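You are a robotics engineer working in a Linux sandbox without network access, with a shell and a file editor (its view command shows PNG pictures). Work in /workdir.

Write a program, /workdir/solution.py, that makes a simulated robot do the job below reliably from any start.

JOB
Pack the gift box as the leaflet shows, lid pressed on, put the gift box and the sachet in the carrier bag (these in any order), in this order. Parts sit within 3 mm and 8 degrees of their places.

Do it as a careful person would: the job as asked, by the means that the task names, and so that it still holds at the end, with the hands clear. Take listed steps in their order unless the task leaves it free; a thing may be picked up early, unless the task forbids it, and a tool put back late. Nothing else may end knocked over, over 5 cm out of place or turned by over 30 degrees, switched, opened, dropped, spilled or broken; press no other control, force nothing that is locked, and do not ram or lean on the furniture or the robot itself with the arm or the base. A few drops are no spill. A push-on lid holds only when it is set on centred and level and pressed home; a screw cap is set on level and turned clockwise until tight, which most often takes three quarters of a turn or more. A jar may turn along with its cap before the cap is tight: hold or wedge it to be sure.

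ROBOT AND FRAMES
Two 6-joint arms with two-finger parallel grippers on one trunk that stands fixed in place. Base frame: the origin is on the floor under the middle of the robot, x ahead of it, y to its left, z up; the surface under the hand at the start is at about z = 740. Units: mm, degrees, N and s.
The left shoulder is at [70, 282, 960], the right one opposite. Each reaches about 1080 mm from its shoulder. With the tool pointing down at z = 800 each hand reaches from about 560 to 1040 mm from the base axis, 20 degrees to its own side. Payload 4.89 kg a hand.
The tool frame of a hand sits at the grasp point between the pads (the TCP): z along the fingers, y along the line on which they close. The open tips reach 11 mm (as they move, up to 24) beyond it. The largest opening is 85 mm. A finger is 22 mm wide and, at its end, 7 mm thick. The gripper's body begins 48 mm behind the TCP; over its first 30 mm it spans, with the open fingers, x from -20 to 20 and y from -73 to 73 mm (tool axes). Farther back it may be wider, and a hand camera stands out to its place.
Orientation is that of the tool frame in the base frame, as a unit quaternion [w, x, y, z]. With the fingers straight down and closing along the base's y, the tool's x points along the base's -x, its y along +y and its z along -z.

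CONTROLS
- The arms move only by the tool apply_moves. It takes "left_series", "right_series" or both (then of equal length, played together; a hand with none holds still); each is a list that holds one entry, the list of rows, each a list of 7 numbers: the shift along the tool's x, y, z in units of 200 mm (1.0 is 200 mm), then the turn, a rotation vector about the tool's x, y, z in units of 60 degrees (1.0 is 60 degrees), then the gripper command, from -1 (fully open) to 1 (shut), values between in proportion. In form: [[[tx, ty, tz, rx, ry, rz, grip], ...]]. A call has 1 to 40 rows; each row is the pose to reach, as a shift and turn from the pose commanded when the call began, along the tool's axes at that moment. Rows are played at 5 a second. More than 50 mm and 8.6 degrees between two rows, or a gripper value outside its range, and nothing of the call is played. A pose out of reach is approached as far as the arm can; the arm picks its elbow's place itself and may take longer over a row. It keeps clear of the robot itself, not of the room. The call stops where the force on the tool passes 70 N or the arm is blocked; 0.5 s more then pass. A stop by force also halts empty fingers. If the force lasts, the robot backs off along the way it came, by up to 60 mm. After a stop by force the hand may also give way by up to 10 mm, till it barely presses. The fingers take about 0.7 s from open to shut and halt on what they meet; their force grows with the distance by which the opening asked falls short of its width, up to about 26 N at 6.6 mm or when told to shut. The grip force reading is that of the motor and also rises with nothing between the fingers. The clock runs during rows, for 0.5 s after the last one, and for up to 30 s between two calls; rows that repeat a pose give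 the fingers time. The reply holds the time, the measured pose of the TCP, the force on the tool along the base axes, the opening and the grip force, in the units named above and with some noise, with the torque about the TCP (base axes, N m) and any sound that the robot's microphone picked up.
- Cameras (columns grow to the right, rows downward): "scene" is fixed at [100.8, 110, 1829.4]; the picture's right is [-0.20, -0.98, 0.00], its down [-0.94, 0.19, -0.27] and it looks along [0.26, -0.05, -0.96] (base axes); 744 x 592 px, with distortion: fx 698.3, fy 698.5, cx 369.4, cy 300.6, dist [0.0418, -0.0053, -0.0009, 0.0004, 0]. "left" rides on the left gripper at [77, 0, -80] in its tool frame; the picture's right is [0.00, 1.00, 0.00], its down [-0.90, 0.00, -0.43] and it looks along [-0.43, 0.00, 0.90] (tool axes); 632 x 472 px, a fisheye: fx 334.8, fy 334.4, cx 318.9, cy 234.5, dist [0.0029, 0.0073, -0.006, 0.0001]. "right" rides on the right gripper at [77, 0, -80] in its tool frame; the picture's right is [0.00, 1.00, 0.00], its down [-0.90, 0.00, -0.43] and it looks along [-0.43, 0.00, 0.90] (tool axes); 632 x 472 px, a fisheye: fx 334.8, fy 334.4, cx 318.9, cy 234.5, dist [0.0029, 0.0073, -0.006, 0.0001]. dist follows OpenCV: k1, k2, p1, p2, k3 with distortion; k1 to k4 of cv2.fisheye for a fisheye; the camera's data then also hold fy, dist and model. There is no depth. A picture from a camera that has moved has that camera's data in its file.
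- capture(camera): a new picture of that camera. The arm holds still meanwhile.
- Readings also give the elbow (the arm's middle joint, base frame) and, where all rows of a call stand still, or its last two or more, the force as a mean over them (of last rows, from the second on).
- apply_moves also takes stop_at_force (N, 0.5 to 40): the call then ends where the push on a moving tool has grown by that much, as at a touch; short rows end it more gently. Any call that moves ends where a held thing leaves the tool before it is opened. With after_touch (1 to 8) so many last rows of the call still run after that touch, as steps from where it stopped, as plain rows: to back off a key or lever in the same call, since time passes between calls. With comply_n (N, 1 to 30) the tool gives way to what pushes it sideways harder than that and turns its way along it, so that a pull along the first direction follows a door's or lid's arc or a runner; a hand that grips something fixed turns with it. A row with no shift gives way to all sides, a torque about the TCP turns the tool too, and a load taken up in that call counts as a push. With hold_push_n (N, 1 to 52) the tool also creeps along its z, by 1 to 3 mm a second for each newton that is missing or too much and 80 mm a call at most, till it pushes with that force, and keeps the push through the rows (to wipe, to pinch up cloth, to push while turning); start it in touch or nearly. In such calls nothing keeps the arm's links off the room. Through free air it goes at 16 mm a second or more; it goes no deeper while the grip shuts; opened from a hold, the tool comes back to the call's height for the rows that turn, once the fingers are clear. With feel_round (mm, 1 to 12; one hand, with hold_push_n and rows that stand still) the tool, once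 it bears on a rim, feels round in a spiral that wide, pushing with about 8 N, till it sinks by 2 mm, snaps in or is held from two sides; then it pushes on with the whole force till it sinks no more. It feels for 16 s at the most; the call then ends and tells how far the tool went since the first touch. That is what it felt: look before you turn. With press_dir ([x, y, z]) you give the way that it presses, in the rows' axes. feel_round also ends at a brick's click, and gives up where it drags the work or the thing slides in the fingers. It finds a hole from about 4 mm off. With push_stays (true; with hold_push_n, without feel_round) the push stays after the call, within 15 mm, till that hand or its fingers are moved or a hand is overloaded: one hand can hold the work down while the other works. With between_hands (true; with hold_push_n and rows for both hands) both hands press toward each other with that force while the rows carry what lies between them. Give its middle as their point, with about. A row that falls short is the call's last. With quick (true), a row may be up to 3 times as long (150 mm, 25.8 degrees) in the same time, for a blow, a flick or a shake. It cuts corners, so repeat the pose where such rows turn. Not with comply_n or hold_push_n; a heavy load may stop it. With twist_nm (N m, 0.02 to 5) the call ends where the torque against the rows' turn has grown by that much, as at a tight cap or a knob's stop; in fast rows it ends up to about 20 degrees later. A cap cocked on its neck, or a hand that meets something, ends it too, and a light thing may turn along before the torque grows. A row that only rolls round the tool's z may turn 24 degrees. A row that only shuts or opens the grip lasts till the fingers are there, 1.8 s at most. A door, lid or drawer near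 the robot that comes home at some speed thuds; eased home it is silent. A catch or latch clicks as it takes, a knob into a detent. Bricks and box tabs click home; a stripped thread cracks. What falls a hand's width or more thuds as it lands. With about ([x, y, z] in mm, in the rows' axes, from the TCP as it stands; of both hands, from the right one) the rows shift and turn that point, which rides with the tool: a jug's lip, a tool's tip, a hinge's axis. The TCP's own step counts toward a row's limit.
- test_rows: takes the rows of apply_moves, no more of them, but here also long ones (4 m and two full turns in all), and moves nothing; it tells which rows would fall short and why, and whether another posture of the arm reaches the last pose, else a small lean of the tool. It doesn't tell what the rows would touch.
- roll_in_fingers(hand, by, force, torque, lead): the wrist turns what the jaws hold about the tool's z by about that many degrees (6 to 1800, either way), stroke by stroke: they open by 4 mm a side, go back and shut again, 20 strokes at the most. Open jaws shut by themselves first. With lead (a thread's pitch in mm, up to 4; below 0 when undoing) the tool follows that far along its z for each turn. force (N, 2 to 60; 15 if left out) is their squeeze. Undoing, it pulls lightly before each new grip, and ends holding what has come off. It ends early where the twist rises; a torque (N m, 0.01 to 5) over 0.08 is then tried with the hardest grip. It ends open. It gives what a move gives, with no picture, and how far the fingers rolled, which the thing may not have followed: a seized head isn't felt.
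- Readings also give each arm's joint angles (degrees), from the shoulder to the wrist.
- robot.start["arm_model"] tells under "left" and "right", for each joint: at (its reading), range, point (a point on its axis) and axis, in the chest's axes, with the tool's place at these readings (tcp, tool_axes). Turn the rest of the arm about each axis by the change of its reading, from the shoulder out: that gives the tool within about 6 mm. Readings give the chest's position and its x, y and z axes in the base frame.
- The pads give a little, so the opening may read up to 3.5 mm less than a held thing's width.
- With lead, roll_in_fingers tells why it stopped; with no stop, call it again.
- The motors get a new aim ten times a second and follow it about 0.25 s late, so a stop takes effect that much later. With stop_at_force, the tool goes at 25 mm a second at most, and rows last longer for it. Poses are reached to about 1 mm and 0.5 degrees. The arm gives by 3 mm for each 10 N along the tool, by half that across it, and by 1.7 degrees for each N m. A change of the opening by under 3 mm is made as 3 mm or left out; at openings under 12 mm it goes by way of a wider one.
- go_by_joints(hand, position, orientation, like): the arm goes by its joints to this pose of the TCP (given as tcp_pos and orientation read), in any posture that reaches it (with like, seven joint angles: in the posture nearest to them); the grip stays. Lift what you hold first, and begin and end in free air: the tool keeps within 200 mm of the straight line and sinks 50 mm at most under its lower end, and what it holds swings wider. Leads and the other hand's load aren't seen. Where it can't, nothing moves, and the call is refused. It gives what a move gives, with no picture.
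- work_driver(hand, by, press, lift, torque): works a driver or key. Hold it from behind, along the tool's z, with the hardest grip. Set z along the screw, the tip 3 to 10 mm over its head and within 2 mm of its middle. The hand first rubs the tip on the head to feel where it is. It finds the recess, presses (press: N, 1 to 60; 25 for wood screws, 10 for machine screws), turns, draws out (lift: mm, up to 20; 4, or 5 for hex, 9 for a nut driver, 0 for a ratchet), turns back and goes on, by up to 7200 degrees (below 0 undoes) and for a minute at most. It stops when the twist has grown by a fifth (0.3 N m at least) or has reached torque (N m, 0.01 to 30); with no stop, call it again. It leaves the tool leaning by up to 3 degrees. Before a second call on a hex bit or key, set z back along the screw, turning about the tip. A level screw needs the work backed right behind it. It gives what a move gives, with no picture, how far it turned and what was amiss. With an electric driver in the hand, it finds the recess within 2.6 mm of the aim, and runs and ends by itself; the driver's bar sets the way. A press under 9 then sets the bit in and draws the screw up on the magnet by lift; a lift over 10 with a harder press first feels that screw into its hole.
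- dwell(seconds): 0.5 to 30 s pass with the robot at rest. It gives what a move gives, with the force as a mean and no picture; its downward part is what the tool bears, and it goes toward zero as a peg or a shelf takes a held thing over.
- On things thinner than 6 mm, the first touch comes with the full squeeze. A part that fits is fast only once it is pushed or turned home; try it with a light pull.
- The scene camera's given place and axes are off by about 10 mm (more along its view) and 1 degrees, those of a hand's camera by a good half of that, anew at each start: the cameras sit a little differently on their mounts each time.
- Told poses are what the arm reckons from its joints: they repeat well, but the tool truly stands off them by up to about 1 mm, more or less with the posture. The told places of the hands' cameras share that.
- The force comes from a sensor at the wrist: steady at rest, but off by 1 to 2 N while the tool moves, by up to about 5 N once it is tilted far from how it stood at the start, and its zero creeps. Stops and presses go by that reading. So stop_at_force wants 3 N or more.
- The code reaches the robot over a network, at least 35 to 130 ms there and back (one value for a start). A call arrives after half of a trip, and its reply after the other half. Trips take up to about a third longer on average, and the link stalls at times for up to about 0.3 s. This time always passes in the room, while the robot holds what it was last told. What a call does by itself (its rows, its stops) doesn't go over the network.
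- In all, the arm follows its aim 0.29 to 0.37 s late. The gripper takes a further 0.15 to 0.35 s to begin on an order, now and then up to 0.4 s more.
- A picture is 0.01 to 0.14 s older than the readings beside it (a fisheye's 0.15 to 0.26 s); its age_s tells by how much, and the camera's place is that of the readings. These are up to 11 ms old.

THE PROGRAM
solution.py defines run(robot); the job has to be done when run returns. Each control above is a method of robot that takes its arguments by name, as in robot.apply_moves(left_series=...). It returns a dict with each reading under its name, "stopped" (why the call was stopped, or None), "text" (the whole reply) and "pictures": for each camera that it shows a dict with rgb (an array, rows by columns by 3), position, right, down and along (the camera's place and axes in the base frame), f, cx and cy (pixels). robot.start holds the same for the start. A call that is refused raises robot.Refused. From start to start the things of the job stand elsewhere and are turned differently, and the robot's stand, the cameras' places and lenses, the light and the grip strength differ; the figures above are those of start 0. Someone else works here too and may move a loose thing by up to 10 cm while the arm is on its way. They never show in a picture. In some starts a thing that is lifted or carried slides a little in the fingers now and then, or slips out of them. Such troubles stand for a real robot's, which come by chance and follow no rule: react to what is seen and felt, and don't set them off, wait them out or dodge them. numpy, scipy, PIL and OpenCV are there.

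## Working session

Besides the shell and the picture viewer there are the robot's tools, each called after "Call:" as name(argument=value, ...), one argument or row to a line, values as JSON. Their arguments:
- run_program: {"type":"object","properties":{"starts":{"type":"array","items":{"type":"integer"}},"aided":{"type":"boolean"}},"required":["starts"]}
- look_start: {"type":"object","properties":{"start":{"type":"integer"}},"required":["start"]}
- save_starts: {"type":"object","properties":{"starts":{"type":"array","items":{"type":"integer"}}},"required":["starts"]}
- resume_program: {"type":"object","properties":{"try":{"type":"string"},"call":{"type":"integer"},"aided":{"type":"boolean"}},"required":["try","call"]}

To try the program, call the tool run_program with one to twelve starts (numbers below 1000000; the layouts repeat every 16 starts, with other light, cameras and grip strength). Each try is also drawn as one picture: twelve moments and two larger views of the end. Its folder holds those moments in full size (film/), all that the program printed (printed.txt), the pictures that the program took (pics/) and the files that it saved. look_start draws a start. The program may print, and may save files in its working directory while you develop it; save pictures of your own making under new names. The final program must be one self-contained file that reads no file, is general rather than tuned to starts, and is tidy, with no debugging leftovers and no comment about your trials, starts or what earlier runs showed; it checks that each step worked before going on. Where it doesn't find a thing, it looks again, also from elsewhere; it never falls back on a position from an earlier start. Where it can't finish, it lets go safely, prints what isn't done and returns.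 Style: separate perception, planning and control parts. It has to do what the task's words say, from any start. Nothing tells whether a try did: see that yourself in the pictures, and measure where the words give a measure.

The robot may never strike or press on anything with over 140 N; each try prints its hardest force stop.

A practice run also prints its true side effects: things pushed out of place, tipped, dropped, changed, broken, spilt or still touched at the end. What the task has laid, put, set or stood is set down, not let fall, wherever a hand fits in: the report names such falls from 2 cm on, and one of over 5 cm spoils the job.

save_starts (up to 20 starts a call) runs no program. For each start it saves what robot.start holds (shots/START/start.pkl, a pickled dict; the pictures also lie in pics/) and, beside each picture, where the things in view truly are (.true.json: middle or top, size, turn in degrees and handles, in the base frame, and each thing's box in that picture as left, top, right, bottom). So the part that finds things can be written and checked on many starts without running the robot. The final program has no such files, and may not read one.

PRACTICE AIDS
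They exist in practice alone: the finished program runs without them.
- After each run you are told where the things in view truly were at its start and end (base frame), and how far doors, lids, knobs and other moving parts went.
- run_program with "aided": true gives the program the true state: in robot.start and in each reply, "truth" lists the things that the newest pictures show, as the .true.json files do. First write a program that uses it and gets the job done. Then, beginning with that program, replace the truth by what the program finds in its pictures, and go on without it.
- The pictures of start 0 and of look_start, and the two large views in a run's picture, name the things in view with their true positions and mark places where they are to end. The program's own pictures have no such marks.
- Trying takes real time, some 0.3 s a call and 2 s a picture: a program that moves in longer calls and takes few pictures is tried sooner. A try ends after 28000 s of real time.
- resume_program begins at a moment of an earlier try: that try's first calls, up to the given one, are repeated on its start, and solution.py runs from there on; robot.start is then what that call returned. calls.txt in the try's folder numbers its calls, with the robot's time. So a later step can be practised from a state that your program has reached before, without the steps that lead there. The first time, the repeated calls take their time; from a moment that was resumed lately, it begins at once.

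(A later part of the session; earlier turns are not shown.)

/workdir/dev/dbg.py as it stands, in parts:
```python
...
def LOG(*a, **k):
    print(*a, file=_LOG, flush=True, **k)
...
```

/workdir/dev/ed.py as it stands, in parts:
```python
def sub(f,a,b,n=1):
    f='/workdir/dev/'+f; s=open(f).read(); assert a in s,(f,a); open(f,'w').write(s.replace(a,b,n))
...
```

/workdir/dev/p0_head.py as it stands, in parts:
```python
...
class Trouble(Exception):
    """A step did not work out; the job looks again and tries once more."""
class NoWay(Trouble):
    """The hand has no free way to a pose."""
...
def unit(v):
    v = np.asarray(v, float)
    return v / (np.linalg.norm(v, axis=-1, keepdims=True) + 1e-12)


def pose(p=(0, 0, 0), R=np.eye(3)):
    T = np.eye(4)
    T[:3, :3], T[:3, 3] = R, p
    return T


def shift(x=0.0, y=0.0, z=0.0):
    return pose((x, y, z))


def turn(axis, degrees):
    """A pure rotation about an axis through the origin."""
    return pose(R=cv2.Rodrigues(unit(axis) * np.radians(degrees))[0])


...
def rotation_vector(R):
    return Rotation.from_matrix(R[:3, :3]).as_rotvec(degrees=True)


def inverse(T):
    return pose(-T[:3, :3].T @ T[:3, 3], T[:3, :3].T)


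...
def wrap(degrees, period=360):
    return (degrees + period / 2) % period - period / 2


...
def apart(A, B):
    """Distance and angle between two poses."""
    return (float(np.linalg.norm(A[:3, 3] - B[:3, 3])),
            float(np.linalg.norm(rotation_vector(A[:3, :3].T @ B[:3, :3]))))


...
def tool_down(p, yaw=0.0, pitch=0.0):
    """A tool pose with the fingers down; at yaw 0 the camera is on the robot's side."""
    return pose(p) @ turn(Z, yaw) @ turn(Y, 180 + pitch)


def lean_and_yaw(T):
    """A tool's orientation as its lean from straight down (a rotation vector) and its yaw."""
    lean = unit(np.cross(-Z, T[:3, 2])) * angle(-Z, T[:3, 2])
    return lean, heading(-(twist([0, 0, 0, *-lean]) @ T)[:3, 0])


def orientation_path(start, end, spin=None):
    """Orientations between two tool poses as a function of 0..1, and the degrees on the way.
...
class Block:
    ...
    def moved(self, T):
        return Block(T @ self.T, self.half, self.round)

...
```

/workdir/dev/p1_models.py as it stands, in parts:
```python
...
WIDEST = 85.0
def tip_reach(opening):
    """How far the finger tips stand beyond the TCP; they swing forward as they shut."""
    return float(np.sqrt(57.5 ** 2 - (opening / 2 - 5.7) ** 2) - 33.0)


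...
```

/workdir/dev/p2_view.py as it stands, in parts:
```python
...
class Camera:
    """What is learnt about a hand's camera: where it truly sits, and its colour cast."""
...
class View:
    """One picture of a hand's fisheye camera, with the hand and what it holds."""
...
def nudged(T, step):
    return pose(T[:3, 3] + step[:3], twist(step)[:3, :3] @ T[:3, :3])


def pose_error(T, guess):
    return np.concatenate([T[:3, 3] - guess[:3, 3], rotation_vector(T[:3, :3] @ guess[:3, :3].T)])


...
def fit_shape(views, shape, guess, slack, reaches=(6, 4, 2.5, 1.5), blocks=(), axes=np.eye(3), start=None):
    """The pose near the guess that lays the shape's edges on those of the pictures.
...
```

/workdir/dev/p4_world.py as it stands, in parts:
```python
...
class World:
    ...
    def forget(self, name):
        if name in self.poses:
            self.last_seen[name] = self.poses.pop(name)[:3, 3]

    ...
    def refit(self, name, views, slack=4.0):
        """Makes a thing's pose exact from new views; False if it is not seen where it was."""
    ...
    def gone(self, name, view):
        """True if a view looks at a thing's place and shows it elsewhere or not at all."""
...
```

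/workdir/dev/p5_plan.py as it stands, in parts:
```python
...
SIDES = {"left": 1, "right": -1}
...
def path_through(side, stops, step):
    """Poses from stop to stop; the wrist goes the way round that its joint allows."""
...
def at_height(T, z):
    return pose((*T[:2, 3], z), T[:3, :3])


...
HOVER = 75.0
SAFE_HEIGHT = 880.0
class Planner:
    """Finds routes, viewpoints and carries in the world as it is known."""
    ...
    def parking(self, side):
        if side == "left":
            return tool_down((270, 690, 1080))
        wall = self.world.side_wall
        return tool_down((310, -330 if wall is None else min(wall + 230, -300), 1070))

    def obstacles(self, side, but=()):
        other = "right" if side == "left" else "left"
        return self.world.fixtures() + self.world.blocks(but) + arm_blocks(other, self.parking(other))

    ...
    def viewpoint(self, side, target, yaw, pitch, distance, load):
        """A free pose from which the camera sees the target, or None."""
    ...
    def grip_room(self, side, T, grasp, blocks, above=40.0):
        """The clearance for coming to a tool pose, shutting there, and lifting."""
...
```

View /tmp/a.png

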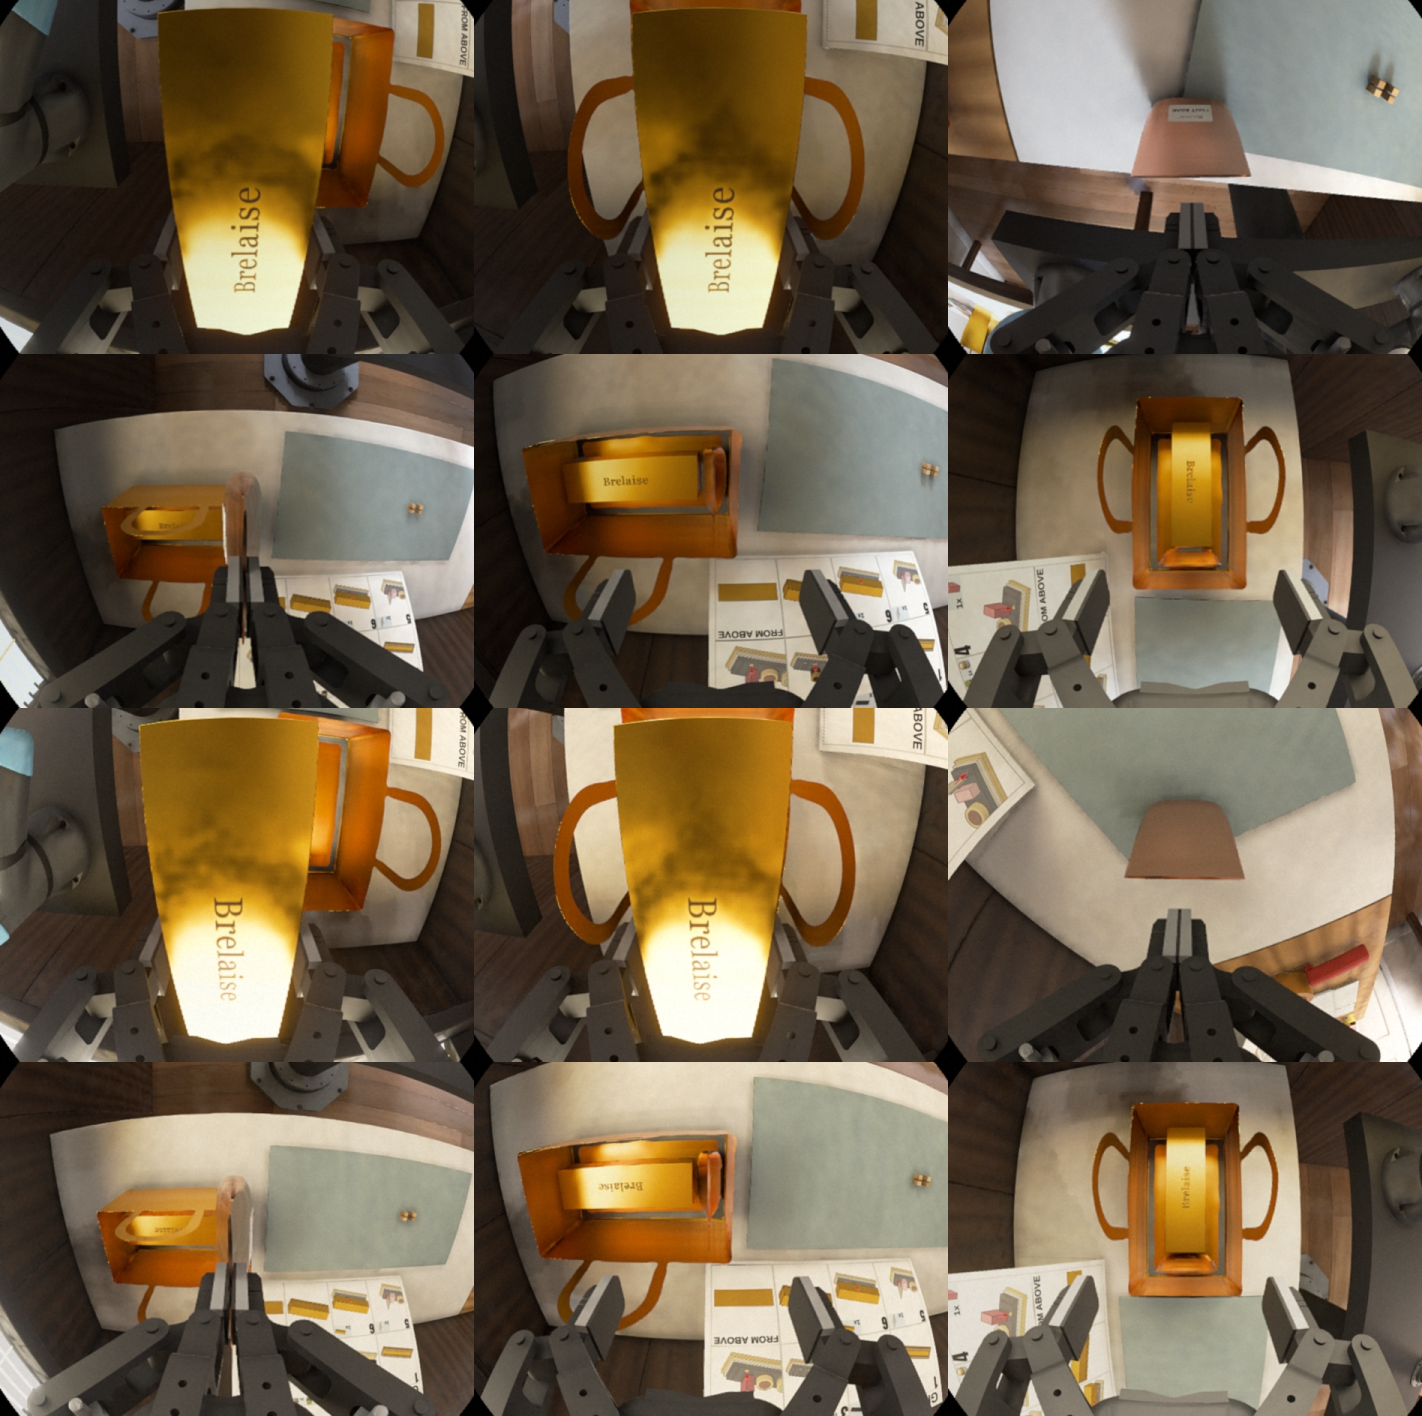

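```bash
cd /workdir && mkdir -p dev/bak1 && cp dev/p[0-7]_*.py dev/dbg.py dev/bak1/ && cat dev/ed.py && cat > dev/p6_control.py <<'EOF'


# ======================================================================================
# Control
# ======================================================================================

def as_rows(base, poses, grip):
    """Rows for apply_moves or test_rows; the turns run on smoothly past half a turn."""
    rows, last = [], np.zeros(3)
    for T in poses:
        relative = inverse(base) @ T
        turning = rotation_vector(relative)
        last = min((turning, turning - 360 * unit(turning)), key=lambda v: np.linalg.norm(v - last))
        rows.append([*map(float, relative[:3, 3] / 200), *map(float, last / 60), grip])
    return rows


def grip_for(opening):
    return float(np.clip(1 - 2 * opening / WIDEST, -1, 1))


class Hand:
    """One arm with its gripper and its camera; both hands share the newest readings."""

    def __init__(self, robot, side, readings):
        self.robot, self.side, self.readings = robot, side, readings
        self.camera = Camera()
        self.asked = self.opening
        self.laden = False

    @property
    def T(self):
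        w, x, y, z = self.readings[self.side + "_orientation"]
        return pose(self.readings[self.side + "_tcp_pos"], Rotation.from_quat([x, y, z, w]).as_matrix())

    @property
    def opening(self):
        return float(self.readings[self.side + "_opening"])

    @property
    def squeeze(self):
        """The grip force on something between the fingers."""
        return float(self.readings[self.side + "_gripper_force"]) * (self.opening > 0.8)

    def gripping(self):
        return self.squeeze > 2.5

    def _send(self, rows, **options):
        """Plays rows; returns why they were stopped, if they were."""
        try:
            reply = self.robot.apply_moves(**{self.side + "_series": [rows]}, **options)
        except self.robot.Refused as refusal:
            raise Trouble(f"a move was refused: {refusal}") from refusal
        self.readings.update({key: value for key, value in reply.items() if key != "pictures"})
        self.readings["snapped"] |= "snap" in reply["text"]
        return reply["stopped"] or ""

    def _stand(self, rows, **options):
        self._send([[0.0] * 6 + [grip_for(self.asked)]] * rows, **options)

    def _play(self, poses, **options):
        """Goes through some poses; True if a force stopped the hand."""
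        for _ in range(len(poses) + 5):
            base, count = self.T, 1
            while count < min(40, len(poses)) and apart(base, poses[count])[1] < 150:
                count += 1
            stopped = self._send(as_rows(base, poses[:count], grip_for(self.asked)), **options)
            if "left the tool" in stopped:
                if self.laden and not self.tighten(3.0):
                    raise Trouble("what the hand held has slipped out")
                count = int(np.argmin([sum(apart(self.T, T)) for T in poses[:count]]))
            elif stopped:
                return True
            elif apart(self.T, poses[count - 1])[0] > 12:
                break
            poses = poses[count:]
            if not poses:
                return False
        raise Trouble("the arm fell short of its aim")

    def in_reach(self, path):
        rows = as_rows(self.T, path, grip_for(self.asked))
        try:
            reply = self.robot.test_rows(**{self.side + "_series": [rows[::-(len(rows) // 40 + 1)][::-1]]})
        except self.robot.Refused:
            return False
        return "every row is in reach" in reply["text"]

    def follow(self, path):
        """Moves through free air."""
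        if self._play(path + path[-1:]):
            raise Trouble("the arm met something on its way")

    def glide(self, T, step=20.0):
        self.follow(path_through(self.side, [self.T, T], step))

    def feel(self, T, force, step=2.0):
        """Goes slowly to T, or till something pushes back with that force; returns the way left."""
        start = self.T
        between, degrees = orientation_path(start, T)
        count = int(np.ceil(max(apart(start, T)[0] / step, degrees / 3, 1)))
        line = [pose(start[:3, 3] + s * (T - start)[:3, 3], between(s)) for s in np.arange(1, count + 1) / count]
        self._play(line + [T], stop_at_force=force)
        return apart(self.T, T)[0]

    def feel_round(self):
        """Slides what bears on a rim round in a small spiral till it sinks in."""
        self._stand(4, hold_push_n=6, feel_round=4)

    def press(self, force):
        """Pushes along the fingers for a moment."""
        self._stand(10, hold_push_n=force)

    def fingers(self, opening):
        """Sets the opening, and waits till the fingers are there or have closed on something."""
        closing, rows = opening < self.opening, 2 * (opening != self.asked)
        self.asked, self.laden = opening, False
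        for _ in range(3):
            if rows:
                self._stand(rows)
            if abs(self.opening - opening) < 3 or closing and self.gripping():
                return
            rows = 3

    def tighten(self, force):
        """Closes a little further if the grip is weaker than that; True if something is held."""
        for _ in range(2):
            if self.squeeze < force and self.asked > 0:
                self.fingers(max(self.asked - 3, 0))
        self.laden = self.gripping()
        return self.laden

    def look(self):
        picture = self.robot.capture(camera=self.side)["pictures"][self.side]
        return View(picture, self.camera, self.opening)


@dataclass
class Load:
    """What the working hand holds, with its pose in the tool frame."""
    name: str
    grasp: Grasp
    T: np.ndarray


CLEAR_OF_BAG = 1010.0


class Skills:
    """Looking, taking and putting down with one hand at a time, while the other is parked."""

    def __init__(self, robot, world):
        self.readings = {key: value for key, value in robot.start.items() if key != "pictures"} | {"snapped": False}
        self.hands = {side: Hand(robot, side, self.readings) for side in SIDES}
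        self.hand = self.hands["left"]
        self.world, self.planner = world, Planner(world)
        self.load = None

    # ---- Moving

    def leave_start(self):
        """Brings both hands down, clear of the shelf, and out to their sides."""
        for side, hand in self.hands.items():
            x, y, _ = hand.T[:3, 3]
            hand.follow(path_through(side, [hand.T, tool_down((min(x, 360), y, 1060)), self.planner.parking(side)], 45))

    def load_blocks(self, tool=np.eye(4)):
        return [solid.moved(tool @ self.load.T) for solid in self.world.shapes[self.load.name].solids] if self.load else []

    def travel(self, T):
        hand = self.hand
        routes = self.planner.routes(hand.side, hand.T, T, hand.opening, self.load_blocks())
        for stops in itertools.islice(routes, 8):
            path = path_through(hand.side, stops, 32 if self.load else 45)
            if hand.in_reach(path):
                hand.follow(path)
                self.check_load()
                return
        LOG("no way from", hand.T[:3, 3], lean_and_yaw(hand.T), "to", T[:3, 3], lean_and_yaw(T))
        raise NoWay(f"there is no free way for the {hand.side} hand")

    def travel_to_any(self, poses):
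        """Goes to the first of some poses that has a free way; returns its number."""
        for number, T in enumerate(poses[:-1]):
            with contextlib.suppress(NoWay):
                self.travel(T)
                return number
        self.travel(poses[-1])
        return len(poses) - 1

    def reaches(self, T):
        """Whether the robot itself finds that the working hand can come down to a pose."""
        above = shift(z=90) @ T
        return self.hand.in_reach(path_through(self.hand.side, [self.hand.T, above, T], 60))

    def park(self):
        self.travel(self.planner.parking(self.hand.side))

    def use(self, side):
        if side != self.hand.side:
            self.park()
            self.hand = self.hands[side]

    def leave_bag(self):
        """Rises straight up between the handles; empty fingers shut, so as not to catch them."""
        if not self.load:
            self.hand.fingers(0)
        self.hand.glide(at_height(self.hand.T, CLEAR_OF_BAG), 15)

    def back_off(self):
        """After trouble: notes whether the load is still there, and draws the hand out of contact."""
        hand, world = self.hand, self.world
        if self.load and not self.holding():
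            world.last_seen[self.load.name] = hand.T @ self.load.T
            self.load = None
        if not self.load and hand.gripping():
            hand.fingers(hand.opening + 10)
        if hand.T[2, 3] < SAFE_HEIGHT:
            hand.feel(shift(z=32) @ hand.T if self.load else hand.T @ shift(z=-32), 8, 5)
        if hand.T[2, 3] < CLEAR_OF_BAG and world.over_bag(hand.T[:3, 3]):
            self.leave_bag()

    # ---- Looking

    def look_from(self, sights):
        """Views of targets, given with yaw, pitch and distance, as far as the hand has room."""
        views = []
        for sight in sights:
            T = self.planner.viewpoint(self.hand.side, *sight, self.load_blocks())
            if T is not None:
                with contextlib.suppress(NoWay):
                    self.travel(T)
                    views.append(self.look())
        return views

    def look(self):
        view = self.hand.look()
        view.load = self.load_blocks(view.tool)
        return view

    def look_aside(self, target, tool):
        """One view of a target from across the direction of a tool pose."""
        yaw, now = lean_and_yaw(tool)[1], lean_and_yaw(self.hand.T)[1]
        for swing, pitch in itertools.product((90, 55), (-15, 15)):
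            for side_yaw in sorted((wrap(yaw + swing), wrap(yaw - swing)), key=lambda a: abs(a - now)):
                views = self.look_from([(target, side_yaw, pitch, 200)])
                if views:
                    return views
        return []

    def measure(self, name, views):
        """Makes a thing's pose exact from some views, if the last of them still shows it there."""
        if not self.world.refit(name, views) or self.world.gone(name, views[-1]):
            self.lose(name)

    def lose(self, name):
        self.world.forget(name)
        raise Trouble(f"the {name} is not where it was")

    def measure_load(self, view):
        """Sees how the load sits between the fingers; it can only shift and turn along the pads."""
        load, shape = self.load, self.world.shapes[self.load.name]
        if load.grasp.width > 5:
            view.load = []
            slack, axes = [3, 0.5, 1.5, 1, 5, 1], view.tool[:3, :3]
            fit = fit_shape([view], shape, view.tool @ load.T, slack, axes=axes)
            if fit.support < 0.6:
                wide = fit_shape([view], shape, view.tool @ load.T, [6, 0.5, 6, 1, 10, 1], (18, 12, 6, 4, 2.5, 1.5), axes=axes)
                fit = wide if wide.support > fit.support + 0.15 else fit
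            LOG(load.name, "in hand", pose_error(inverse(view.tool) @ fit.T, load.T), "s %.2f" % fit.support, fit.count)
            if fit.support > 0.4:
                load.T = inverse(view.tool) @ fit.T
            view.load = self.load_blocks(view.tool)

    # ---- Taking and putting down

    def holding(self):
        grasp = self.load.grasp
        return self.hand.gripping() and grasp.width - grasp.give < self.hand.opening < grasp.width + 4

    def check_load(self):
        if self.load and not (self.hand.tighten(3.0) and self.holding()):
            raise Trouble(f"the {self.load.name} is not in the hand")

    def pick(self, name, transfer):
        world, grasp = self.world, transfer.grasp
        world.poses[name] = transfer.start
        self.use(transfer.side)
        hand = self.hand
        views = self.look_aside(transfer.start[:3, 3], transfer.start @ grasp.T)
        if views:
            self.measure(name, views)
        hand.fingers(grasp.opening)
        for move, distance in ((self.travel, HOVER), (hand.glide, 30)):
            move(world.poses[name] @ grasp.T @ shift(z=-distance))
            views.append(self.look())
            self.measure(name, views)
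            if self.planner.grip_room(hand.side, world.poses[name] @ grasp.T, grasp, self.planner.obstacles(hand.side, [name])) < 0:
                raise Trouble(f"there is no room to take the {name} this way")
        if hand.feel(world.poses[name] @ grasp.T, 6, 4) > 3.5:
            raise Trouble(f"the fingers met something on their way round the {name}")
        hand.fingers(grasp.squeeze)
        hand.tighten(grasp.force)
        wanted = inverse(grasp.T)
        error = pose_error(inverse(hand.T) @ world.poses[name], wanted) * (1, 0, 1, 0, 1, 0)
        self.load = Load(name, grasp, nudged(wanted, error))
        world.forget(name)
        if not self.holding():
            self.load = None
            hand.fingers(grasp.opening)
            raise Trouble(f"the fingers did not get hold of the {name}")
        hand.glide(shift(z=25) @ hand.T, 10)
        LOG(name, "lifted, error", error)
        self.check_load()

    def let_go(self, retreat=55.0):
        """Opens the fingers and draws back along them."""
        hand, load = self.hand, self.load
        self.load = None
        world_pose = hand.T @ load.T
        self.world.last_seen[load.name] = world_pose
        hand.fingers(load.grasp.release)
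        hand.glide(hand.T @ shift(z=-retreat), 12)

    def press_down(self, point, forces):
        """Presses on a point with the shut finger tips, harder till it snaps; returns how high it stayed."""
        hand = self.hand
        homes = [tool_down(point + tip_reach(0) * Z, yaw) for yaw in (lean_and_yaw(hand.T)[1], 0, 90, -90)]
        home = homes[self.travel_to_any([shift(z=30) @ T for T in homes])]
        hand.fingers(0)
        hand.glide(shift(z=16) @ home)
        hand.feel(shift(z=-3) @ home, 4)
        for force in forces:
            if force == forces[0] or not self.readings["snapped"]:
                hand.press(force)
        height = hand.T[2, 3] - home[2, 3]
        hand.glide(shift(z=50) @ home)
        return height

    def set_down(self, place):
        """Stands the load on a free place of the mat."""
        hand, name = self.hand, self.load.name
        self.travel(shift(z=25) @ place @ inverse(self.load.T))
        self.measure_load(self.look())
        hand.glide(shift(z=10) @ place @ inverse(self.load.T))
        if hand.feel(shift(z=-8) @ place @ inverse(self.load.T), 3.5) > 18:
            raise Trouble(f"something is in the way of the {name}")
        self.let_go()
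        self.world.poses[name] = place
EOF
python3 - <<'EOF'
exec(open('/workdir/dev/ed.py').read())
f='/workdir/dev/p6_control.py'
sub(f, """        world_pose = hand.T @ load.T
        self.world.last_seen[load.name] = world_pose
""", """        self.world.last_seen[load.name] = hand.T @ load.T
""")
EOF
```

```text
def sub(f,a,b,n=1):
    f='/workdir/dev/'+f; s=open(f).read(); assert a in s,(f,a); open(f,'w').write(s.replace(a,b,n))
def between(f,a,b,new):
    f='/workdir/dev/'+f; s=open(f).read(); i=s.index(a); j=s.index(b,i+1) if b else len(s); open(f,'w').write(s[:i]+new+s[j:])Traceback (most recent call last):
  File "<stdin>", line 3, in <module>
  File "<string>", line 2, in sub
FileNotFoundError: [Errno 2] No such file or directory: '/workdir/dev//workdir/dev/p6_control.py'
```

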